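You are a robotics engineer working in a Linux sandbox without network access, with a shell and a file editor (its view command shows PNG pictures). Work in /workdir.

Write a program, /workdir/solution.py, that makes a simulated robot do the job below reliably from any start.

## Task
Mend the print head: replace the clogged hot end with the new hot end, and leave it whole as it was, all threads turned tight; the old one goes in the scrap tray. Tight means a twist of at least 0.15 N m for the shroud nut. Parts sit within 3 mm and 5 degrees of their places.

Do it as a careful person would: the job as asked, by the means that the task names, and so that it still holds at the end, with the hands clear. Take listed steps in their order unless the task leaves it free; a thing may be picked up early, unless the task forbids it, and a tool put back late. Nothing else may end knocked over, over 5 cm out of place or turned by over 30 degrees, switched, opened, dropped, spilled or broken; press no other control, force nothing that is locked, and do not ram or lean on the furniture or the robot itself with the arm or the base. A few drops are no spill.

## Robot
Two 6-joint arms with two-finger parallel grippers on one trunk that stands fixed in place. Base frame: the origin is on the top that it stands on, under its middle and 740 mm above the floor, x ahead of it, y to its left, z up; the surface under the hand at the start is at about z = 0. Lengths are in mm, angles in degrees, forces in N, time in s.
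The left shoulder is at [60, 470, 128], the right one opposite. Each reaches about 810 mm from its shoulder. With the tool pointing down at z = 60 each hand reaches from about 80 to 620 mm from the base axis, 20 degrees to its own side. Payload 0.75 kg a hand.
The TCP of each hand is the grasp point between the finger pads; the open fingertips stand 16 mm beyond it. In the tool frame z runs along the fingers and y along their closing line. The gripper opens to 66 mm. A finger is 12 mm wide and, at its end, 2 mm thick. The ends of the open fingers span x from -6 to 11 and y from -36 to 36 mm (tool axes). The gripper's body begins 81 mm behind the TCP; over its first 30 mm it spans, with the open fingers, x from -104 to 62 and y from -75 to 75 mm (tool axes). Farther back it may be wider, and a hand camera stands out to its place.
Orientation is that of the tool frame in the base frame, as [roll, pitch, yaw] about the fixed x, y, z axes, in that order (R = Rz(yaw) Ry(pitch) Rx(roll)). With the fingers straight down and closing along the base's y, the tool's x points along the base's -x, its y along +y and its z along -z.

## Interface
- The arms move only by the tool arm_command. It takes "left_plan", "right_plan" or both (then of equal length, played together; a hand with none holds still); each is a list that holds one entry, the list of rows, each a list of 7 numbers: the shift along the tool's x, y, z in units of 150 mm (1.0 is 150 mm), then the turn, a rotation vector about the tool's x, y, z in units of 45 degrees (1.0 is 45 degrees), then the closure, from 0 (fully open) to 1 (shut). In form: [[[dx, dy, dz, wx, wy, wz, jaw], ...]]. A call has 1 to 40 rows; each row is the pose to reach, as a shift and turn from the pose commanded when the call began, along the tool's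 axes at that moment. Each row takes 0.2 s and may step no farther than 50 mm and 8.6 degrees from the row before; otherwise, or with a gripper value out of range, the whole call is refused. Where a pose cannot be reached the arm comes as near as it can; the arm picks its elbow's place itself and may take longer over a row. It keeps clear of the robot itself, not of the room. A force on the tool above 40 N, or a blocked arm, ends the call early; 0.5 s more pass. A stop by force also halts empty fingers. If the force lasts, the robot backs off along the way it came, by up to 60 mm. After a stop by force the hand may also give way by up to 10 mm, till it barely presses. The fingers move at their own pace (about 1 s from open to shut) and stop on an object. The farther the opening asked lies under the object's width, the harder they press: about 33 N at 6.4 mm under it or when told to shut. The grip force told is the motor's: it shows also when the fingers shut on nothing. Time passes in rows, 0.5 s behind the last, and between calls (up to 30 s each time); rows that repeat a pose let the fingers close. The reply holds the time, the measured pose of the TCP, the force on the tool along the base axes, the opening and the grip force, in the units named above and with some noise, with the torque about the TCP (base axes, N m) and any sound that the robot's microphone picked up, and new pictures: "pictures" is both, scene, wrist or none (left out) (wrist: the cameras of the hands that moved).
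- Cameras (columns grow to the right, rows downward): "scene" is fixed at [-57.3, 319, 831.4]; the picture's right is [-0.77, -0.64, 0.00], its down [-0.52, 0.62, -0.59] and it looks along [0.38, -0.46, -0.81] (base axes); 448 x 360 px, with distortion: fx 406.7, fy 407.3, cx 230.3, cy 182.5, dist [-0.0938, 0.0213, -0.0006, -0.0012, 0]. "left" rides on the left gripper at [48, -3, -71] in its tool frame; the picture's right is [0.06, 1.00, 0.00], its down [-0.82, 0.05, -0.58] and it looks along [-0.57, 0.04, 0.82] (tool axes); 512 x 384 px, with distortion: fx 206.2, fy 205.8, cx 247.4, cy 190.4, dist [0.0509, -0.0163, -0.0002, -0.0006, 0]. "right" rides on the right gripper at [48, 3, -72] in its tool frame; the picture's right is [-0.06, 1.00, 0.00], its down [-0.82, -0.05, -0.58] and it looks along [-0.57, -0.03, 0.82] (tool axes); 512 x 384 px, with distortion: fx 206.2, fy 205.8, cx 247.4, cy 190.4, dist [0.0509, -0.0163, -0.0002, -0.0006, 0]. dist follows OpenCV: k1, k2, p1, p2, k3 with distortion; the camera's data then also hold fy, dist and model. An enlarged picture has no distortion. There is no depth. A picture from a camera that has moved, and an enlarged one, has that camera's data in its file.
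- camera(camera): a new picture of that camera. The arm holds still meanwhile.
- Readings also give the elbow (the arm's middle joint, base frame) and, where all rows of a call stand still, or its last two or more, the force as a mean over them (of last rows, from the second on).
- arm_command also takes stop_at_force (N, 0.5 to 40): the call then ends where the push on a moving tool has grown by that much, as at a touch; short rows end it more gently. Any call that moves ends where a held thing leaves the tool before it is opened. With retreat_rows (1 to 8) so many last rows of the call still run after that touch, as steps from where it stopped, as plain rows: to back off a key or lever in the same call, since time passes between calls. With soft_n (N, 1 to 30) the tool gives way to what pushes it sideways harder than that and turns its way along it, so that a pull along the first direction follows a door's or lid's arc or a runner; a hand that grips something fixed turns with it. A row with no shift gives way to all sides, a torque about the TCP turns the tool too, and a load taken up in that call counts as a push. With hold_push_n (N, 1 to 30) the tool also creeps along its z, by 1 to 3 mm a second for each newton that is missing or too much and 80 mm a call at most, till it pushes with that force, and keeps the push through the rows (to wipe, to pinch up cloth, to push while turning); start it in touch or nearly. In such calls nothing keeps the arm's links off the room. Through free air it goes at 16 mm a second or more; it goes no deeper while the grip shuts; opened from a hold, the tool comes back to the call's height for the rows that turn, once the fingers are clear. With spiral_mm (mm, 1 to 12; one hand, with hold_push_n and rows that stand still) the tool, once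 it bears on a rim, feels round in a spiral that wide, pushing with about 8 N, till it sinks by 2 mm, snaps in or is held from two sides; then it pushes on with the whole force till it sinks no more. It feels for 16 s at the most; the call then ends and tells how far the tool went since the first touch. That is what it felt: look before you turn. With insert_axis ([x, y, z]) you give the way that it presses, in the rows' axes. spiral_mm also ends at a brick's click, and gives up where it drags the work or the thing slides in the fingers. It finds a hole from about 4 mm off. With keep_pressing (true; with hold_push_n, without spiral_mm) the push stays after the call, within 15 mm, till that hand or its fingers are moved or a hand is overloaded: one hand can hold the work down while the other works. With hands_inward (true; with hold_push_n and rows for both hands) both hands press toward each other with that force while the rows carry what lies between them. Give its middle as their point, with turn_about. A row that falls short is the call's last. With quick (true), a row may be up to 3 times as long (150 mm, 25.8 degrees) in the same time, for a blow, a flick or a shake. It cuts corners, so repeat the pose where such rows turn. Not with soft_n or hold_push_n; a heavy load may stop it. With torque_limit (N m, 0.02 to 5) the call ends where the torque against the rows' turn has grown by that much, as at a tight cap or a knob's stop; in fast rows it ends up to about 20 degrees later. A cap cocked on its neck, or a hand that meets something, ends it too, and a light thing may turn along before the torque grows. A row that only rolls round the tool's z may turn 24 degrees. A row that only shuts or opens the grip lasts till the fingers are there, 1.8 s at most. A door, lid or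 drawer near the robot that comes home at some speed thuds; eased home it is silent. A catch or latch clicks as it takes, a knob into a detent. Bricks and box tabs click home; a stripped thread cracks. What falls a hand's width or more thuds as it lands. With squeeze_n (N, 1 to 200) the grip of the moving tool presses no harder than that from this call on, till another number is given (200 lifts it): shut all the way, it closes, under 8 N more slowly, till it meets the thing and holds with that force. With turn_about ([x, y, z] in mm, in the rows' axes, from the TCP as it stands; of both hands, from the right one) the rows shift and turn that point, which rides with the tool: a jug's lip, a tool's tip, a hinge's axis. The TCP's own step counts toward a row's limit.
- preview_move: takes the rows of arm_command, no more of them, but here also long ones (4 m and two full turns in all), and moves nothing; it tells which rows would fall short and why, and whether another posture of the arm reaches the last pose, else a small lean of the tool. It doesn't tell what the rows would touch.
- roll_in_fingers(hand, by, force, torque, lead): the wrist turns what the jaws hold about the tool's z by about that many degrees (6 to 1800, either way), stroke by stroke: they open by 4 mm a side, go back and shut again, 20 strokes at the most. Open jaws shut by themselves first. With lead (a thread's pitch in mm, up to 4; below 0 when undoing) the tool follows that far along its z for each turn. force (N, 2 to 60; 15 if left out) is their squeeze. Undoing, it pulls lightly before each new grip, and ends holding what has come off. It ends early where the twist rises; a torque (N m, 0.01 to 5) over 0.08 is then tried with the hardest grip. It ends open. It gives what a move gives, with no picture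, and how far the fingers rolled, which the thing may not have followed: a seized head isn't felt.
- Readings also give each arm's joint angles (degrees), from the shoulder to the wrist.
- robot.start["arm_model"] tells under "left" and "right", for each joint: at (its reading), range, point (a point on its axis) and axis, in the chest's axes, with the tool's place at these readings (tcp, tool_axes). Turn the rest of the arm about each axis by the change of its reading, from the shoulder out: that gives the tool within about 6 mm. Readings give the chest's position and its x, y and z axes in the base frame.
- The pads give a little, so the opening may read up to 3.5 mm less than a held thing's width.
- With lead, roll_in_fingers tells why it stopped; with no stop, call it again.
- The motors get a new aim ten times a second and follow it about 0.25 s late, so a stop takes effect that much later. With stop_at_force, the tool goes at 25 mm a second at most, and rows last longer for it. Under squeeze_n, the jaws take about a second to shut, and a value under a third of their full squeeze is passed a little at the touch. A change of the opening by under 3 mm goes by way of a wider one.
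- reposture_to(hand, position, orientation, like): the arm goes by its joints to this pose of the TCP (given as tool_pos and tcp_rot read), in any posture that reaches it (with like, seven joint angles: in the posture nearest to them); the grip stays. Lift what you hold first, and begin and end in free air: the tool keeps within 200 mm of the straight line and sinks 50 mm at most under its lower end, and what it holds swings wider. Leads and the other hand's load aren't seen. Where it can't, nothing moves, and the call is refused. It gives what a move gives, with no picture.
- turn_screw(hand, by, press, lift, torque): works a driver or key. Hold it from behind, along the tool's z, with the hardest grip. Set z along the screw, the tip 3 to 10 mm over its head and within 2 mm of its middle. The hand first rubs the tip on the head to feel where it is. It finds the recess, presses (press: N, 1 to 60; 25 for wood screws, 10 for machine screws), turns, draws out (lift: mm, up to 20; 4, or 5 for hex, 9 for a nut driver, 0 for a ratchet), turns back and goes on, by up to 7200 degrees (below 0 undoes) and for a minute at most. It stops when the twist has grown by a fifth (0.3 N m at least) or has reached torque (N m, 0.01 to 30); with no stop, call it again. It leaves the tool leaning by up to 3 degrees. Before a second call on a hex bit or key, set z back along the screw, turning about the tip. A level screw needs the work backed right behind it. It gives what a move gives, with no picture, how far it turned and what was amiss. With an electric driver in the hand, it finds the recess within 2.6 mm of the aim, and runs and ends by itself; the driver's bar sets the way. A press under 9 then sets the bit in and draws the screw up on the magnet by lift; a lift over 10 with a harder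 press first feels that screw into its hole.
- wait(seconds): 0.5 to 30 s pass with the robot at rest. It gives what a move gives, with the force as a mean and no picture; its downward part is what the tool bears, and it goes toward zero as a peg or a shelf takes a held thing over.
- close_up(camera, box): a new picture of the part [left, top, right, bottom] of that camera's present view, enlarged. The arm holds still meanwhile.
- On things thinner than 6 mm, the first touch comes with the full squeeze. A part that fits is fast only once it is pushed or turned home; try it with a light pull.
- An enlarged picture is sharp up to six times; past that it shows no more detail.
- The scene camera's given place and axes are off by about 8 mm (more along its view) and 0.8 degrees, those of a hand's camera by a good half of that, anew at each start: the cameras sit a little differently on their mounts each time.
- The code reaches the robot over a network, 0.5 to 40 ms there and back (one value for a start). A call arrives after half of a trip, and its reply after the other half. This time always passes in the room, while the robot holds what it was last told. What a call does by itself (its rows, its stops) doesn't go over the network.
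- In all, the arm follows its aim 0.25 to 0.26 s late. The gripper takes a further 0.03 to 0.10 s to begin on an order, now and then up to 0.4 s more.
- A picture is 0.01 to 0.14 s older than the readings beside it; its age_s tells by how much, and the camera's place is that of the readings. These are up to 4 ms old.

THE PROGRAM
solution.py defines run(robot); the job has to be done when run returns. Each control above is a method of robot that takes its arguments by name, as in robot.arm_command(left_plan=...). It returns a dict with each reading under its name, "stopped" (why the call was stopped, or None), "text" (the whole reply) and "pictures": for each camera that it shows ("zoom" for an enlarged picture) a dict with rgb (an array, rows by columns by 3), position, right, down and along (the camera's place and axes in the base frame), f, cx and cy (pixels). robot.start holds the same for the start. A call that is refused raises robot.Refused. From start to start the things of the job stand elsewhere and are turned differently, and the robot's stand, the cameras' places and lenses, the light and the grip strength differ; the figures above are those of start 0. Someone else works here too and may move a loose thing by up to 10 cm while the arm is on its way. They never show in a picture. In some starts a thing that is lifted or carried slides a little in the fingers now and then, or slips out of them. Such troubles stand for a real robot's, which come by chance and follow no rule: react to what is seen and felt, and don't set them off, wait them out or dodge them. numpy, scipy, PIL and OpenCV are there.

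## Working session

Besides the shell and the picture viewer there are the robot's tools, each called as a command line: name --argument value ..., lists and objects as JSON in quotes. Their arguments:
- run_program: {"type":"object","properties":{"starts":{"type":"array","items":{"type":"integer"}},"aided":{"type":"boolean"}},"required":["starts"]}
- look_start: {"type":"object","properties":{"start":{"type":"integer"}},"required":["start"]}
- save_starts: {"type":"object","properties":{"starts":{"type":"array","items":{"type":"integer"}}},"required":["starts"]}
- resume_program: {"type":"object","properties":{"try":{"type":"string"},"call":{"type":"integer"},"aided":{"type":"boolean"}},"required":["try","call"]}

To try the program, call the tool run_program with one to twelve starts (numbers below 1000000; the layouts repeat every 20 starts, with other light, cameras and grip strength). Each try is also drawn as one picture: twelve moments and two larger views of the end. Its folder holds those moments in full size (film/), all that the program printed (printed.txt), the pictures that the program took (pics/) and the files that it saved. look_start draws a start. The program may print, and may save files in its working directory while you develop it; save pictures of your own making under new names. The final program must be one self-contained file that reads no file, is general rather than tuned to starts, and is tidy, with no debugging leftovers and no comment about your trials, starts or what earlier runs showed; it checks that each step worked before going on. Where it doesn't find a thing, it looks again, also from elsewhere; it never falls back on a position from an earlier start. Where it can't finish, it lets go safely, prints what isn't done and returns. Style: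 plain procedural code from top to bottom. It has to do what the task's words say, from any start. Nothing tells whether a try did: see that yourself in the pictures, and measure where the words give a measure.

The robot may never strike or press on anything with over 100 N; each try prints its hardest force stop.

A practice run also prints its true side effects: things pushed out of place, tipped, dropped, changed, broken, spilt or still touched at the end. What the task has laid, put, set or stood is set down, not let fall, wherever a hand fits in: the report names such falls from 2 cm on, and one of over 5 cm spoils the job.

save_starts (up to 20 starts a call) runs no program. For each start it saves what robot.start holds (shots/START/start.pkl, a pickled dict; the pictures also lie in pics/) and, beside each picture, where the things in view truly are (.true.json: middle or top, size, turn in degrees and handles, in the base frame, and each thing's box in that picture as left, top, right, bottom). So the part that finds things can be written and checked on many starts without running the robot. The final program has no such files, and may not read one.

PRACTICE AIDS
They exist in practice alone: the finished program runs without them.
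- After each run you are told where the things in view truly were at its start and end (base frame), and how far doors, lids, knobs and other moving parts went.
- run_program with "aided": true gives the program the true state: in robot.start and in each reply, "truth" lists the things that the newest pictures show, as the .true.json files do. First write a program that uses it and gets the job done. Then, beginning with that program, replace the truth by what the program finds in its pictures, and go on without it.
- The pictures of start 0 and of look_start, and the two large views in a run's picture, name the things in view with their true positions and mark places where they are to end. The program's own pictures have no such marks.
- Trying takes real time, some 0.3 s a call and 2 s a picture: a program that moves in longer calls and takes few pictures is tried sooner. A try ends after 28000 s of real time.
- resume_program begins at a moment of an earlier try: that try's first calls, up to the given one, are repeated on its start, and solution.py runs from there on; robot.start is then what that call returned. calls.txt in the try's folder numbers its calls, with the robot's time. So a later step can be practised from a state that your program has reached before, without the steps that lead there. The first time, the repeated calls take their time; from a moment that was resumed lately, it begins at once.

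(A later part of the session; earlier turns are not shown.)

```bash
cd /workdir; cat src/e_see.py src/f_way.py
```

```text
# ---------------------------------------------------------------- knowing where things are
# A thing is "on" the table, the head, the tray or a hand, and "at" is its pose there.
# One that has fallen over or onto something is "astray"; while its place is unknown, it is on None.

TABLE_CORNER, TABLE_SIZE = np.array([-100, -480]), np.array([720, 960])
UNSEEN = (None, 0.0)
TIPPED = [pose(turn=(x, y, 0)) for tilt, count in ((20, 6), (42, 8), (66, 8), (90, 8), (135, 8), (180, 1))
          for x, y in ring(tilt, count=count)]


def place_of(job, thing):
    if thing["on"] in job["arms"]:
        return hand(job["arms"][thing["on"]]) @ thing["at"]
    if thing["on"] in job["things"]:
        return job["things"][thing["on"]]["at"] @ thing["at"]
    return thing["at"]


def things_on(job, holder):
    return [thing for thing in job["things"].values() if thing["on"] == holder]


def pieces(job, thing):
    """The shapes of a thing and of all that sits on it, in its frame."""
    return [(thing["shape"], np.eye(4))] + [(part["shape"], part["at"]) for part in things_on(job, thing["name"])]


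def others_than(job, thing):
    return [other for other in job["things"].values()
            if other is not thing and other["on"] not in (None, thing["name"])]


def surroundings(job, thing, view):
    """The other known shapes that the view may show."""
    group = []
    for other in others_than(job, thing):
        pixels = project(view, apply(place_of(job, other), other["shape"]["corners"]))
        if in_picture(view, np.clip(0, pixels.min(0), pixels.max(0))):
            group.append((other["shape"], place_of(job, other)))
    return group


def relief(job, thing, margin):
    """A map, one pixel to the mm, of how high the other things stand within a margin of each place on the table."""
    heights = np.zeros(TABLE_SIZE[::-1], np.float32)
    solids = [apply(place_of(job, other), solid["corners"]) for other in others_than(job, thing)
              if other["on"] not in job["arms"] for solid in other["shape"]["solids"]]
    for corners in sorted(solids + job["felt"], key=lambda corners: corners[:, 2].max()):
        fill_hull(heights, corners[:, :2] - TABLE_CORNER, corners[:, 2].max(), margin)
    return heights


def height_over(heights, points):
    cells = np.clip(points[..., :2] - TABLE_CORNER, 0, TABLE_SIZE - 1).round().astype(int)
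    return points[..., 2] - heights[cells[..., 1], cells[..., 0]]


def look(job, camera, points=None, margin=0.0):
    """An undistorted view, enlarged to hold the points and a margin (mm) round them."""
    lens, arm = make_view(job["robot"].start["pictures"][camera]), job["arms"].get(camera)
    lens["T"] = hand(arm) @ arm["mount"] if arm else job["scene shift"] @ lens["T"]
    size = np.array(lens["rgb"].shape[1::-1], float)
    low, high = np.zeros(2), size
    if points is not None:
        pixels = project(lens, np.vstack([points + (x, y, 0) for x, y in ring(margin, count=8)]))
        low, high = np.clip(pixels.min(0), 0, size), np.clip(pixels.max(0), 0, size)
    half = size / 2 * np.clip(((high - low) / size).max(), 1 / 6, 1)
    middle = np.clip((low + high) / 2, half, size - half)
    reply = job["robot"].close_up(camera=camera, box=np.r_[middle - half, middle + half].round().tolist())
    view = make_view(reply["pictures"]["zoom"], lens["T"])
    if arm:
        view["fingers"] = [(fingers(arm["opening"]), inv(arm["mount"]))]
    return view


def calibrate_camera(job, arm):
    """Finds how the camera sits on the hand from the outline of the open fingers against the table."""
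    view = look(job, arm["name"], apply(hand(arm), [(0, -40, 5), (0, 40, 5)]), 12)
    light = view["rgb"].max(2)
    view.update(T=arm["mount"], fingers=[], rgb=np.dstack([np.maximum(light, 0.3 * np.percentile(light, 80))] * 3))
    shape = fingers(arm["opening"])
    for guess in [np.eye(4)] + [pose((x, y, 0)) for x, y in ring(6, count=4)]:
        shift, share = fit(view, [(shape, guess)], [], arm["mount"], [4, 4, 4, 0.3, 0.3, 0.4], FAR, creases=False)
        if share > 0.9:
            arm["mount"] = inv(shift @ guess) @ arm["mount"]
            return True
    return False


def measure(job, view, thing, guess, slack):
    """The thing's pose near a guess and the share of its edges found; UNSEEN unless edges and paints agree."""
    group, others = pieces(job, thing), surroundings(job, thing, view)

    def fitted(start, reaches, doubt=0.0):
        shift, share = fit(view, moved(start, group), others, start @ pose(thing["middle"]), slack, reaches)
        if thing["handled"] and view["fingers"]:  # the wrong side up often fits too, but only sunk into the table
            doubt += 0.03 * max(0, -5 - corners_of(moved(shift @ start, group))[:, 2].min())
        return shift @ start, share - doubt

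    best, share = guess, 0.0
    for miss, reaches in [(None, NEAR), (None, FAR)] + [(miss, None) for miss in thing["near_misses"]]:
        close = share > 0.45
        start = guess if miss is None else (best if close else guess) @ miss
        best, share = best_of((best, share), fitted(start, reaches or (NEAR if close else FAR)))
        if share > 0.78:
            break
    if thing["fallen"] and share > 0.55 and thing["on"] not in job["arms"]:
        best, share = best_of((best, share), *[fitted(best @ roll, NEAR[2:], 0.02) for roll in thing["rolls"]])
    keys = None if thing["name"] == "head" and thing["on"] else thing["keys"]
    if share < 0.6 or keys and likely_poses(view, group, others, keys, [best])[0][0] < 0.55:
        return UNSEEN
    return best, share


def best_of(*measured):
    return max(measured, key=lambda entry: entry[1])


def alike(thing, first, second):
    changes = [inv(first) @ second @ flip for flip in [np.eye(4)] + thing["flips"]]
    return any(tilt_of(T) < 15 and abs(wrap(yaw_of(T), thing["period"])) < 23 for T in changes)


def search(job, camera, thing):
    """Looks through all that a camera shows of the table for the thing, however it lies, and measures it."""
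    wide, group, heights = look(job, camera), pieces(job, thing), relief(job, thing, 0)
    points = np.vstack([thing["shape"]["samples"][::4, 0], (0, 0, 0)])

    def rest(T):
        placed = apply(T, points)
        ray = wide["T"][:3, 3] - placed.mean(0)
        shifts = np.outer(np.arange(72, -1, -3) - placed[:, 2].min(), ray / ray[2])
        sunk = (height_over(heights, placed + shifts[1:, None]) < -2).mean(1) > 0.03
        return pose(shifts[np.argmax(np.r_[sunk, True])]) @ T

    def guesses(place, tips, period):
        yaws = yaw_of(thing["at"]) + wrap(np.arange(0, period, 15), period)
        return [rest(pose(place, (0, 0, yaw)) @ tip @ inv(pose(thing["middle"]))) for tip in tips for yaw in yaws]

    def measured(view, poses, count, slack):
        ranked = likely_poses(view, group, surroundings(job, thing, view), thing["keys"], poses, rest)
        tried, best = [], UNSEEN
        for overlap, T in ranked:
            if overlap < 0.3 or len(tried) == count or best[1] > 0.9:
                break
            if not any(alike(thing, T, other) for other in tried):
                tried.append(T)
                best = best_of(best, measure(job, view, thing, T, slack))
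        return best

    places = patches(wide, surroundings(job, thing, wide), thing["keys"][0], thing["middle"][2], thing["area"])
    for place in [place for place in places if not ((place[:2] - TABLE_CORNER) // TABLE_SIZE).any()][:3]:
        upright = guesses(place, [np.eye(4)], thing["period"])
        view = look(job, camera, np.vstack([corners_of(moved(T, group)) for T in upright]), 15)
        seen, share = measured(view, upright, 3, [8, 8, 8, 3, 3, 8])
        if thing["handled"] and share < 0.88:
            fallen, fallen_share = measured(view, upright + guesses(place, TIPPED, 360), 10, [12] * 6)
            seen, share = best_of((seen, share), (fallen, fallen_share - 0.05))
        if seen is not None:
            return seen, share
    return UNSEEN


def levelled(T, pivot, angle=None):
    """The pose, tipped about a point till it is upright, or by an angle toward that."""
    return turned(T, pivot, unit(np.cross(T[:3, 2], (0, 0, 1))) * (tilt_of(T) if angle is None else angle))


def plainest(thing, seen, former):
    """Of the poses that come to the same, the most upright one; of equally upright ones, the least changed."""
    twins = [seen @ flip @ pose(turn=(0, 0, yaw))
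             for flip in [np.eye(4)] + thing["flips"] for yaw in range(0, 360, thing["period"])]
    return min(twins, key=lambda T: tilt_of(T) + 0.2 * apart(former, T)[1])


def seated(part, at):
    """Whether this pose on the head is the part's home; a nut may stand anywhere on its thread."""
    error = inv(part["home"]) @ at
    if part["threaded"]:
        return norm(error[:2, 3]) < 3.5 and error[2, 3] < THREAD_LENGTH + 3.5 and tilt_of(error) < 6
    return norm(error[:2, 3]) < 2.6 and error[2, 3] < 1.8 and tilt_of(error) < 3.2 and abs(yaw_of(error)) < 4


def note_place(job, thing, seen):
    """Files a thing that lies at this pose as on the head, in the tray, on the table or astray."""
    head, tray = job["things"]["head"], job["things"]["tray"]
    in_tray = (np.abs(apply(inv(tray["at"]) @ seen, thing["shape"]["corners"])) < (56, 76, 34)).all()
    if thing["handled"] and in_tray:
        thing.update(on="tray", at=inv(tray["at"]) @ seen)
    elif "home" in thing and seated(thing, inv(head["at"]) @ seen):
        thing.update(on="head", at=inv(head["at"]) @ seen)
    elif not thing["handled"] or tilt_of(seen) < 6 and abs(seen[2, 3]) < 7:
        thing.update(on="table", at=levelled(seen, apply(seen, thing["middle"])))
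    else:
        thing.update(on="astray", at=seen, fallen=True)


def sight_at(job, arm, thing, slack):
    """Measures a thing near where it should be with a hand's camera."""
    expected = place_of(job, thing)
    view = look(job, arm["name"], corners_of(moved(expected, pieces(job, thing))), 12)
    return measure(job, view, thing, expected, slack)


def sight(job, arm, thing):
    """Measures where a thing lies with a hand's camera; what it can't find there becomes unknown."""
    seen, share = sight_at(job, arm, thing, [3, 3, 3, 1, 1, 8]) if thing["on"] else UNSEEN
    if seen is None or share < 0.8 and thing["on"] != "head":
        thing.update(at=place_of(job, thing), on=None)
        seen, share = best_of((seen, share), search(job, arm["name"], thing))
    if seen is None:
        return False
    seen = plainest(thing, seen, place_of(job, thing))
    thing.update(at=seen, on="astray")
    from_hand = inv(hand(arm)) @ seen
    if "home" in thing and norm(seen[:3, 3] - apply(job["things"]["head"]["at"], thing["home"][:3, 3])) < 25:
        sight_head(job, arm)
    note_place(job, thing, hand(arm) @ from_hand)
    return True


def sight_head(job, arm):
    """Tells from a look at the print head how the hand truly stands."""
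    head = job["things"]["head"]
    seen, _ = sight_at(job, arm, head, [3, 3, 3, 1, 1, 2])
    if seen is not None:
        arm["bias"] = solve(arm, head["at"] @ inv(seen) @ hand(arm), arm["q"] + arm["bias"]) - arm["q"]
    return seen is not None


def sight_in_hand(job, arm, part):
    """Measures how a part sits in the fingers, also after it has slid or swung between the pads."""
    expected, T = place_of(job, part), hand(arm)
    seen, _ = sight_at(job, arm, part, [2, 2, 2, 2, 2, 4])
    if seen is None:
        view = look(job, arm["name"], apply(expected, part["shape"]["corners"]), 20)
        swung = [turned(expected, apply(T, (3, 0, 11)), T[:3, 1] * angle) for angle in range(-72, 73, 12)]
        seen, _ = best_of(*[measure(job, view, part, guess, [6] * 6) for guess in swung])
    if seen is not None:
        part["at"] = inv(T) @ seen
    return seen is not None


# ---------------------------------------------------------------- finding room

EASY_STRETCH = 0.94
TRUNK_ROOM = 175.0
HAND_OUTLINE = [(x, y * s, z) for x, y in ((-104, 25), (-30, 75), (30, 75), (62, 22))
                for s in SIDES for z in (-81, -111)]


def facing_down(x, y, z, yaw=0.0):
    return pose((x, y, z), (0, 0, yaw)) @ POINTING_DOWN


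def drawn_back(T, distance):
    return T @ pose((0, 0, -distance))


def side_of(arm):
    return np.sign(arm["points"][0, 1])


def resting_pose(arm):
    return facing_down(210, 370 * side_of(arm), 200)


def far_edge(job):
    """How far ahead the hands may turn freely; the leaflet stands behind the print head."""
    head = job["things"]["head"]
    return max(TRUNK_ROOM, head["at"][0, 3] + 10) if head["on"] else np.inf


def hand_points(opening):
    shape = fingers(opening)
    corners = shape["corners"].reshape(-1, 2, 4, 3)
    between = np.linspace(corners[:, 0], corners[:, 1], 5).reshape(-1, 3)
    return np.vstack([shape["samples"][::8, 0], between, HAND_OUTLINE])


def strain(arm, T):
    """The arm's stretch while it handles a thing at this pose."""
    return stretch(arm, facing_down(*(T[:3, 3] + (0, 0, 40))))


def nearest_arm(job, *poses):
    return min(job["arms"].values(), key=lambda arm: max(strain(arm, T) for T in poses))


def crampedness(job, T):
    """Grows where the hand at this pose nears the trunk, a shoulder or the leaflet, which leans away."""
    outline = apply(T, HAND_OUTLINE + [(x, y, -220) for x, y in ring(40, count=4)])
    hull = cv2.convexHull(outline[:, :2].astype(np.float32))
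    posts = [((0, 0), 30)] + [(arm["points"][0, :2], 80) for arm in job["arms"].values()]
    gap = min(-cv2.pointPolygonTest(hull, middle, True) - radius for middle, radius in posts)
    return max(0, 32 - gap) + 6 * max(0, -gap) + max(0, (outline @ (1, 0, -0.4)).max() - far_edge(job) - 58)


def failures(job, T):
    """How often the present step has gone wrong near this tool pose."""
    return sum((apart(T, other) < (50, 25)).all() for other in job["tried"])


def awkwardness(job, arm, T):
    """Grows where a tool pose is cramped or nears the arm's limits."""
    q = solve(arm, within_reach(arm, T), arm["q"])
    distance, angle = apart(T, forward(arm, q)[0])
    limits = distance + angle / 4 + max(0, abs(wrap(q[5])) - 162) + max(0, 12 - q[4])
    from_trunk = norm(np.linspace(arm["points"][1], wrist_at(arm, T), 30)[:, :2]).min()
    return (crampedness(job, T) + 20 * limits + 0.02 * abs(wrap(q[5]) - arm["q"][5])
            + max(0, abs(q[3]) - 45) + 2 * max(0, 25 - q[4]) + 10 * max(0, 100 - from_trunk))


def grip_of(part, way):
    """The tool's pose in the part's frame."""
    return facing_down(0, 0, part["tips"] + 16, way) @ pose((-part["ahead"], 0, 0))


def grips_well(part):
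    """Whether the fingers hold the part near enough to one of its proper grips to put it in."""
    grip = inv(part["at"])
    ways = [yaw_of(grip @ POINTING_DOWN)] if part["threaded"] else part["ways"]
    errors = [inv(grip_of(part, way)) @ grip for way in ways]
    return any(norm(turn_of(error)) < 12 and (np.abs(apply(error, (0, 0, 16)) - (0, 0, 15)) < (4, 3, 3.5)).all()
               for error in errors)


def righted(part, grip, points):
    """The part's most upright pose on the table that keeps the hand's points above it, and the work that is left.

    With a finger on its underside it is stood on an end if it can be; from there the next grip rights it.
    """
    on_end = abs(grip[2, 1]) > 0.7 and len(part["stands"]) > 0
    footing = min(part["stands"] if on_end else [np.eye(4)] + part["flips"],
                  key=lambda footing: tilt_of(POINTING_DOWN @ inv(grip) @ footing))
    T = POINTING_DOWN @ inv(grip) @ footing
    for angle in np.linspace(min(tilt_of(T), 58), 0, 20):
        tipped = levelled(T, (0, 0, 0), angle) @ inv(footing)
        tipped = pose(-np.r_[tipped[:2, 3], apply(tipped, part["shape"]["corners"])[:, 2].min()]) @ tipped
        if (apply(tipped @ grip, points)[:, 2] > np.where(points[:, 2] > -20, -4, 2)).all():
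            break
    left_over = tilt_of(T) - angle
    return tipped, 90 + 3 * left_over if on_end else left_over


def leaning_grips(part):
    """Grips round the part's middle from all sides, also with the pads a little aside or less deep."""
    return [roll @ pose(part["middle"], (0, 0, way)) @ pose(turn=(0, lean, 0)) @ facing_down(ahead, 0, 16 - depth)
            for roll in [np.eye(4)] + part["rolls"] for way in part["ways"] for lean in range(0, 360, 9)
            for ahead, depth in ((3, 4), (0, 3), (6, 3), (3, 0))]


def best_grip(job, arm, part, later):
    """The handiest grip that leaves the fingers room and hasn't just failed; it may lean where the part lies badly."""
    here, points, heights = place_of(job, part), hand_points(part["gap"]), relief(job, part, 2)

    def trouble(T):
        if part["on"] == "head":
            return 0
        sunk = max(0, 1 - height_over(heights, apply(T, points)).min())
        return 25 * sunk + 0.3 * (180 - tilt_of(T)) + crampedness(job, T) + 40 * failures(job, T)

    grips = [grip_of(part, way) for way in part["ways"]]
    costs = [10.0 * (k > 0 and not part["threaded"]) + trouble(here @ grip) for k, grip in enumerate(grips)]
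    if part["on"] == "astray" or min(costs) > 60:
        for grip in leaning_grips(part):
            if tilt_of(here @ grip) > 124:
                grips.append(grip)
                costs.append(30 + trouble(here @ grip) + righted(part, grip, points)[1]
                             + 0.2 * (180 - tilt_of(grip)) + 8 * (apply(inv(grip), part["middle"])[2] - 8))
    return grips[min(np.argsort(costs)[:60],
                     key=lambda k: costs[k] + sum(awkwardness(job, arm, T @ grips[k]) for T in [here, *later]))]


def free_spot(job, arm, part, takers):
    """A pose on the bare table for the held part, near the head and within the takers' reach."""
    grip, head, points = inv(part["at"]), job["things"]["head"]["at"], hand_points(part["gap"])
    lying = righted(part, grip, points)[0]
    points = np.vstack([part["shape"]["samples"][::8, 0], apply(grip, points)])
    places = [pose((x, y, 0)) for x in np.arange(100, far_edge(job), 15) for y in np.arange(-300, 301, 15)]
    strains = np.array([max(strain(taker, T) for taker in takers) for T in places])
    costs = [norm(T[:3, 3] - apply(head, (-28, 0, 0))) + 4 * max(0, TRUNK_ROOM - norm(T[:2, 3])) for T in places]
    costs += 500 * np.maximum(strains, 0.7) + 3000 * (np.maximum(strains, 0.9) + (strains > EASY_STRETCH - 0.01))
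    yaws = np.arange(-135, 181, 45)
    turns = [pose(turn=(0, 0, yaw_of(place_of(job, part) @ inv(lying)) + yaw)) @ lying for yaw in yaws]
    spots = np.array([T @ turn for T in places for turn in turns])
    costs = np.add.outer(costs, 0.25 * np.abs(yaws)).ravel()
    points = np.array([apply(T, points) for T in spots])
    points[..., 2] = np.maximum(points[..., 2] - 5, 0)
    for margin, cost in ((6, 3000), (13, 300), (21, 60), (30, 40)):
        costs += cost * (height_over(relief(job, part, margin), points).min(1) < 0)

    def trouble(T):
        return awkwardness(job, arm, T) + 4 * crampedness(job, drawn_back(T, 34)) + 200 * failures(job, T)

    return spots[min(np.argsort(costs)[:200], key=lambda k: costs[k] + trouble(spots[k] @ grip))]


def go_over(job, arm, target):
    """Goes up, across and down to a tool pose, clear of all that stands on the table."""
    start = hand(arm)
    stops = [start.copy(), start.copy(), target.copy(), target.copy()]
    if abs(wrap(solve(arm, within_reach(arm, target), arm["q"])[5]) - arm["q"][5]) > 30:
        for T in stops[1:3]:
            T[0, 3] = np.clip(T[0, 3], TRUNK_ROOM, far_edge(job))
    lean = 180 - min(tilt_of(start), tilt_of(target))
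    route = np.vstack([np.linspace(a[:3, 3], b[:3, 3], 30) for a, b in zip(stops, stops[1:])]) * (1, 1, 0)
    top = max(10, -height_over(relief(job, arm, int(70 + 2 * lean)), route).min())
    loads = [apply(part["at"], part["shape"]["corners"]) for part in things_on(job, arm["name"])]
    hanging = max(T[2, 3] - apply(T, np.vstack(loads + [(0, 0, 16)]))[:, 2].min() for T in stops)
    for T in stops:
        T[2, 3] = max(T[2, 3], top + hanging + 16 + lean / 3)
    move(arm, *stops, target, pace=22 if loads else 34)


def travel(job, arm, target):
    """Sends the other hand out of the way first."""
    for other in job["arms"].values():
        if other is not arm and norm(hand(other)[:2, 3] - resting_pose(other)[:2, 3]) > 60:
            go_over(job, other, resting_pose(other))
    go_over(job, arm, target)
    settle(arm, within_reach(arm, target), within=6)


def confirmed(job, arm, thing):
    """Whether a thing is seen in the same place from a step aside, as its picture on the leaflet would not be."""
    first = place_of(job, thing)
    move(arm, pose((0, 30 * side_of(arm), 25)) @ hand(arm))
    seen, _ = sight_at(job, arm, thing, [3, 3, 3, 2, 2, 4])
    if seen is None or apart(first, seen)[0] > 8:
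        thing.update(at=first, on=None)
    return thing["on"] is not None


def find(job, thing):
    """Looks for a thing from near its last place, then with the scene camera, then from all round."""
    def look_from(arm, lookouts):
        for x, y, z, yaw in lookouts:
            arm["gap"] = arm["gap"] if things_on(job, arm["name"]) else FULL_OPENING
            travel(job, arm, facing_down(np.clip(x, TRUNK_ROOM, far_edge(job)), y, z, yaw * side_of(arm)))
            thing.update(at=place_of(job, thing), on=None)
            if sight(job, arm, thing) and confirmed(job, arm, thing):
                return True
        return False

    def look_closely():
        place = place_of(job, thing)
        arm, (x, y) = nearest_arm(job, place), place[:2, 3]
        yaws = (0, -90, -180)[::-1 if x < TRUNK_ROOM - 40 else 1]
        if thing["name"] == "tray":
            return look_from(arm, [(x, y + aside, 240, yaw) for yaw in yaws[::2] for aside in (110, -110)])
        return look_from(arm, [(x, y, 170, yaw) for yaw in yaws])

    if thing["at"][:3, 3].any() and look_closely():
        return
    arm = nearest_arm(job, thing["at"])
    travel(job, arm, resting_pose(arm))
    seen, _ = search(job, "scene", thing)
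    if seen is not None:
        thing["at"] = thing["from afar"] = seen
        if look_closely():
            return
    for arm in job["arms"].values():
        lookouts = [(x, 130 * side_of(arm), 290, yaw) for x, yaw in ((200, 0), (250, 80), (250, -90), (300, -180))]
        if look_from(arm, lookouts) and look_closely():
            return
    raise Setback("the %s is nowhere to be seen" % thing["name"])
```

```bash
cd /workdir; cat src/g_job.py src/h_run.py
```

```text
# ---------------------------------------------------------------- handling the parts

SNUG, TIGHT, FIRM = 0.1, 0.17, 0.25  # twists in N m
RUN_DOWN = 3.0  # a nut that jams higher on its thread than this is cocked


def holds(arm, part):
    return part["width"] - 4.5 < arm["opening"] < part["width"] + 3


def reach_for(job, arm, part, later=()):
    """Sets the open fingers round a part, looking again on the way down."""
    grip, first = best_grip(job, arm, part, later), place_of(job, part)
    hover = 26 - apply(inv(grip), part["shape"]["corners"])[:, 2].min()
    arm["gap"] = FULL_OPENING
    job["tried"].append(first @ grip)
    travel(job, arm, drawn_back(first @ grip, hover + 28))
    for looks_left in range(4, -1, -1):
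        if not sight(job, arm, part):
            raise Setback("the %s isn't where it was" % part["name"])
        place = place_of(job, part)
        if (apart(first, place) > (15, 25)).any() or tilt_of(place @ inv(first)) > 9:
            raise Setback("the %s lies elsewhere now" % part["name"])
        if apart(hand(arm), drawn_back(place @ grip, hover))[0] < 4 or not looks_left:
            break
        arm["gap"] = part["gap"]
        move(arm, drawn_back(place @ grip, hover), pace=10)
    target = within_reach(arm, place @ grip)
    move(arm, drawn_back(target, hover - 4), target, pace=6)
    if apart(hand(arm), target)[0] < 10:
        settle(arm, target, within=0.8)
    if apart(hand(arm), target)[0] > 5:
        raise Setback("something is in the fingers' way to the %s" % part["name"])


def turn_nut(arm, part, angle, **options):
    """Grips and turns a nut, counting how far up its thread it is. Returns whether the torque ended the turn."""
    before, arm["gap"] = arm["q"][5], 0
    stopped = roll(arm, angle, **options)
    angle, height = (arm["q"][5] - before) * roll_sense(arm), np.clip(part["height"], 0, THREAD_LENGTH)
    part["height"] = height + THREAD_PITCH * angle / 360
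    level = part["home"][2, 3] + np.clip(part["height"], 0, THREAD_LENGTH)
    part["at"] = pose((*part["at"][:2, 3], level), (0, 0, yaw_of(part["at"]) + angle))
    if not holds(arm, part):
        raise Setback("the fingers came off the %s" % part["name"])
    return stopped


def roll_back(job, arm, part, way):
    """Opens the fingers, rolls them round the nut as far as they go and centres them on it."""
    place, angle = place_of(job, part), way * room_to_roll(arm, way)
    yaw = yaw_of(inv(place) @ hand(arm) @ POINTING_DOWN)
    set_gap(arm, part["gap"])
    settle(arm, place @ grip_of(part, yaw), within=2.5)
    roll(arm, angle)
    settle(arm, place @ grip_of(part, yaw + angle), within=1.0)


def unscrew(job, arm, part):
    """Turns the nut till a light pull lifts it."""
    for _ in range(14):
        turn_nut(arm, part, room_to_roll(arm, 1))
        if part["height"] > THREAD_LENGTH:
            before = hand(arm)
            move(arm, raised(before, 6.5), pace=3, free=False)
            if hand(arm)[2, 3] - before[2, 3] > 3.5:
                part["at"] = raised(part["at"], hand(arm)[2, 3] - before[2, 3])
                return
        roll_back(job, arm, part, -1)
    raise Setback("the %s doesn't come off" % part["name"])


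def lift_clear(job, arm, part):
    points = apply(place_of(job, part), part["shape"]["samples"][:, 0])
    target = raised(hand(arm), max(12, 9 - height_over(relief(job, part, 8), points).min()))
    move(arm, target, pace=5, free=False)
    if not holds(arm, part) or hand(arm)[2, 3] < target[2, 3] - 9:
        raise Setback("the %s didn't come along" % part["name"])


def pick_up(job, arm, part, later):
    reach_for(job, arm, part, later)
    part.update(handled=True, dropped=False, tries=0)
    if part["threaded"] and part["on"] == "head":
        unscrew(job, arm, part)
    else:
        set_gap(arm, 0)
    if not holds(arm, part):
        part.update(at=place_of(job, part), on=None)
        raise Setback("the fingers missed the %s" % part["name"])
    part.update(at=inv(hand(arm)) @ place_of(job, part), on=arm["name"])
    job["tried"].clear()
    lift_clear(job, arm, part)


def finger_below(arm):
    return abs(hand(arm)[2, 1]) > 0.5


def let_go(job, arm, part):
    """Opens the fingers and draws them back; where one lies under the part, it slides out level first."""
    part.update(at=place_of(job, part), on="astray")
    job["tried"].clear()
    set_gap(arm, part["gap"])
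    if finger_below(arm):
        move(arm, pose(-28 * hand(arm)[:3, 2] * (1, 1, 0)) @ hand(arm), pace=4, free=False)
    move(arm, drawn_back(hand(arm), 34), pace=8)
    sight(job, arm, part)


def set_down(job, arm, part, spot):
    planned = part["at"]
    job["tried"].append(spot @ inv(planned))
    travel(job, arm, raised(spot, 30) @ inv(planned))
    sight_in_hand(job, arm, part)
    if not holds(arm, part) or tilt_of(inv(planned) @ part["at"]) > 12:
        raise Setback("the %s has slipped" % part["name"])
    for height in (13, 0 if finger_below(arm) else -4):
        move(arm, raised(spot, height) @ inv(part["at"]), pace=4, free=False)
        if place_of(job, part)[2, 3] - spot[2, 3] > max(height, 2) + 5:
            job["felt"].append(apply(place_of(job, part), part["shape"]["corners"]))
            raise Setback("something lies under the %s" % part["name"])
    let_go(job, arm, part)


def scrap(job, arm, part):
    """Looks at the tray from over its handier end, then lays the held part in its middle."""
    tray, grip, step_back = job["things"]["tray"], inv(part["at"]), pose((55, 0, -50))

    def spot(yaw):
        return tray["at"] @ pose((0, 0, 4), (0, 0, yaw))

    def trouble(yaw):
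        tools = [spot(yaw) @ grip, spot(yaw) @ grip @ step_back]
        return 2 * abs(abs(yaw) - 90) + sum(awkwardness(job, arm, T) + 200 * failures(job, T) for T in tools)

    handiest = min((-105, -90, -75, 75, 90, 105), key=trouble)
    job["tried"].append(spot(handiest) @ grip @ step_back)
    travel(job, arm, job["tried"][-1])
    seen, _ = sight_at(job, arm, tray, [3, 3, 3, 1, 1, 8])
    if seen is None or apart(tray["at"], seen)[0] > 15:
        tray["on"] = None
        raise Setback("the tray isn't where it was")
    note_place(job, tray, seen)
    set_down(job, arm, part, spot(handiest))


def lower(job, arm, part, seat):
    """Feels the held part down onto its seat in short steps. Returns how far above it the part stays."""
    first = height = place_of(job, part)[2, 3] - seat[2, 3]
    stalls = 0
    while stalls < 3:
        step = 12 if 16 < height < first - 8 and not stalls else 5 + stalls
        wiggle(arm, raised(seat, height - step) @ inv(part["at"]))
        sunk, height = height - place_of(job, part)[2, 3] + seat[2, 3], place_of(job, part)[2, 3] - seat[2, 3]
        stalls += sunk < 1.2
        if height < 1.2 and sunk < step - 2 or height < -4:
            break
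    return height


def mount(job, arm, part):
    """Lines the held part up over its home, lowers it there and lets go; a nut is left on its thread's start."""
    home, rest = job["things"]["head"]["at"] @ part["home"], 0
    if part["threaded"]:
        yaw, rest = yaw_of(inv(home) @ place_of(job, part)), THREAD_LENGTH
        home = min((home @ pose(turn=(0, 0, yaw + turn)) for turn in (0, 60, -60)),
                   key=lambda T: awkwardness(job, arm, T @ inv(part["at"])))
    x, z = part["lead_in"][0]
    part["tries"] += 1
    travel(job, arm, home @ pose((x, 0, z + 14)) @ inv(part["at"]))
    for x, z in [(x, z + 3)] + part["lead_in"]:
        if not (holds(arm, part) and sight_in_hand(job, arm, part) and grips_well(part)):
            raise Setback("the %s has slipped" % part["name"])
        if not sight_head(job, arm):
            raise Setback("the print head can't be made out past the %s" % part["name"])
        move(arm, home @ pose((x, 0, z)) @ inv(part["at"]), pace=6)
        if (x, z) in part["lead_in"]:
            settle(arm, home @ pose((x, 0, z)) @ inv(part["at"]), part["at"][:3, 3])
    if abs(lower(job, arm, part, raised(home, rest))) > 2.2:
        raise Setback("the %s doesn't go in" % part["name"])
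    part["height"] = rest
    let_go(job, arm, part)


def bring(job, part, goal):
    """Takes a part to the table, the tray or the head, by way of the table where one grip can't do it all."""
    tray = job["things"]["tray"]
    for _ in range(10):
        for thing in [tray] * (goal == "tray") + [part]:
            if not thing["on"]:
                find(job, thing)
        if part["on"] == goal and not (goal == "tray" and part["dropped"]):
            return
        here = place_of(job, part)
        there = tray["at"] if goal == "tray" else job["things"]["head"]["at"] @ part["home"]
        arm, taker = nearest_arm(job, here, there), nearest_arm(job, there)
        if part["on"] in job["arms"]:
            arm = job["arms"][part["on"]]
        else:
            arm = arm if strain(arm, here) < EASY_STRETCH else nearest_arm(job, here)
            pick_up(job, arm, part, [there] if goal == "head" and not part["threaded"] else [])
        too_far = arm is not taker and strain(arm, there) > EASY_STRETCH
        if goal == "table" or too_far or part["tries"] > 1 or not grips_well(part):
            set_down(job, arm, part, free_spot(job, arm, part, [arm, taker]))
        elif goal == "tray":
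            scrap(job, arm, part)
        else:
            mount(job, arm, part)
    raise Setback("the %s won't stay where it is put" % part["name"])


def tighten(job, arm, part):
    """Twists a nut in short, slow strokes till it is seen to stand still under a twist that counts as tight."""
    twist = FIRM
    for _ in range(12):
        before = part["at"]
        reached = turn_nut(arm, part, -20, rate=1.2, torque_limit=twist)
        set_gap(arm, part["gap"])
        if not sight(job, arm, part) or part["on"] != "head":
            break
        if abs(wrap(yaw_of(inv(before) @ part["at"]), part["period"])) < 4:
            if reached:
                return True
            twist = TIGHT
        roll_back(job, arm, part, 1)
    return False


def screw_down(job, part):
    """Puts a nut on its stud, runs it down and tightens it; one that doesn't go down is taken off again."""
    bring(job, part, "head")
    arm = nearest_arm(job, place_of(job, part))
    reach_for(job, arm, part)
    for _ in range(13):
        if part["on"] != "head":
            break
        snug = turn_nut(arm, part, -room_to_roll(arm, -1), torque_limit=SNUG)
        roll_back(job, arm, part, 1)
        if snug and sight(job, arm, part) and part["on"] == "head":
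            part["height"] = part["at"][2, 3] - part["home"][2, 3]
            if part["height"] < RUN_DOWN and tighten(job, arm, part):
                move(arm, drawn_back(hand(arm), 34), pace=8)
                return
    if part["on"] == "head" and sight(job, arm, part) and part["at"][2, 3] - part["home"][2, 3] > RUN_DOWN:
        bring(job, part, "table")
    raise Setback("the %s doesn't come tight" % part["name"])


def back_off(job):
    """After a setback: notes what has left the fingers, frees an empty hand and lifts both clear."""
    for arm in job["arms"].values():
        if things_on(job, arm["name"]):
            take_readings(arm, job["robot"].wait(seconds=0.5))
        for part in things_on(job, arm["name"]):
            if not holds(arm, part):
                part.update(at=place_of(job, part), on=None, fallen=True, dropped=True)
        if arm["gap"] == 0 and not things_on(job, arm["name"]):
            set_gap(arm, arm["opening"] + 12)
        x, y, z = hand(arm)[:3, 3]
        if arm["hemmed_in"]:
            upright = facing_down(max(x, TRUNK_ROOM), y, max(z + 20, 115), yaw_of(hand(arm) @ POINTING_DOWN))
            send(arm, [q + arm["sag"] for q in line_to(arm, arm["q"], upright, 12)])
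        elif z < 110:
            move(arm, raised(hand(arm), 115 - z), pace=8, free=False)


def persist(job, step, *arguments):
    """Tries a step till it works, backing off after each setback. Returns whether it did."""
    for _ in range(20):
        try:
            if job["upset"]:
                back_off(job)
                job["upset"] = False
            step(job, *arguments)
            return True
        except (Setback, job["robot"].Refused) as setback:
            print("Setback: %s." % setback)
            job["upset"] = True
    return False


# ---------------------------------------------------------------- the job

def make_job(robot):
    plain = dict(threaded=False, near_misses=[], flips=[], rolls=[], stands=[],
                 on=None, at=np.eye(4), handled=False, fallen=False, dropped=False, tries=0, height=0.0)
    return {"robot": robot, "scene shift": np.eye(4), "felt": [], "tried": [], "upset": False,
            "things": {name: {**plain, **thing, "name": name} for name, thing in THINGS.items()},
            "arms": {name: make_arm(robot, name) for name in ("left", "right")}}


def calibrate_arms(job):
    """Fits the print head's place and the joints' zero errors to two views from each hand."""
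    head, arms, views = job["things"]["head"], list(job["arms"].values()), []
    for arm in sorted(arms, key=lambda arm: strain(arm, head["at"])):
        for x, y, z, yaw in ((-70, 10, 150, 0), (-50, 150, 170, -50)):
            place = apply(head["at"], (x, 0, z)) + (0, y * side_of(arm), 0)
            travel(job, arm, facing_down(*place, yaw * side_of(arm)))
            seen, _ = search(job, arm["name"], head)
            if seen is not None:
                views.append((arm, arm["q"], inv(hand(arm)) @ seen))
    if len({arm["name"] for arm, _, _ in views}) < 2:
        raise Setback("a hand's camera can't make out the print head")

    def misses(values):
        head["at"] = pose((*values[:2], 0), (0, 0, values[2]))
        arms[0]["bias"], arms[1]["bias"] = values[3:].reshape(2, 6).copy()
        errors = [inv(head["at"]) @ forward(arm, q + arm["bias"])[0] @ seen for arm, q, seen in views]
        return np.concatenate([np.r_[T[:3, 3] / 0.5, turn_of(T) / 0.3] for T in errors]
                              + [arm["bias"] / (1.5, 0.4, 0.8, 2, 2, 2) for arm in arms])

    misses(least_squares(misses, np.r_[head["at"][:2, 3], yaw_of(head["at"]), np.zeros(12)]).x)


def survey(job):
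    """Calibrates the hand cameras and the arms, and finds the print head, the tray and the new hot end."""
    things, head = job["things"], job["things"]["head"]
    for arm in job["arms"].values():
        arm["gap"] = FULL_OPENING
        for yaw in (0, 40, -40):
            go_over(job, arm, resting_pose(arm) @ pose(turn=(0, 0, yaw)))
            if calibrate_camera(job, arm):
                break
    for name in NUTS + COVERS + ["clogged hot end"]:
        things[name].update(on="head", at=things[name]["home"])
    find(job, head)
    calibrate_arms(job)
    if "from afar" in head:
        job["scene shift"] = head["at"] @ inv(levelled(head["from afar"], head["from afar"][:3, 3]))
    find(job, things["tray"])
    find(job, things["new hot end"])


def check_tray(job):
    for name in ("tray", "clogged hot end"):
        find(job, job["things"][name])
    bring(job, job["things"]["clogged hot end"], "tray")


def withdraw(job):
    """Lays down whatever is still held and takes both hands away."""
    for arm in job["arms"].values():
        for part in things_on(job, arm["name"]):
            set_down(job, arm, part, free_spot(job, arm, part, [arm]))
    travel(job, job["arms"]["left"], resting_pose(job["arms"]["left"]))


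def run(robot):
    job = make_job(robot)
    things = job["things"]
    steps = [("find the print head, the tray and the new hot end", survey)]
    steps += [("take off the " + name, bring, things[name], "table") for name in NUTS + COVERS]
    steps += [("put the clogged hot end in the tray", bring, things["clogged hot end"], "tray")]
    steps += [("fit the " + name, bring, things[name], "head") for name in ["new hot end"] + COVERS[::-1]]
    steps += [("tighten the " + name, screw_down, things[name]) for name in NUTS[::-1]]
    steps += [("check the tray", check_tray)]
    while steps and persist(job, *steps[0][1:]):
        steps.pop(0)
    undone = [step[0] for step in steps] + ([] if persist(job, withdraw) else ["take the hands away"])
    print("Not done: %s." % "; ".join(undone) if undone else "The print head is mended.")
```

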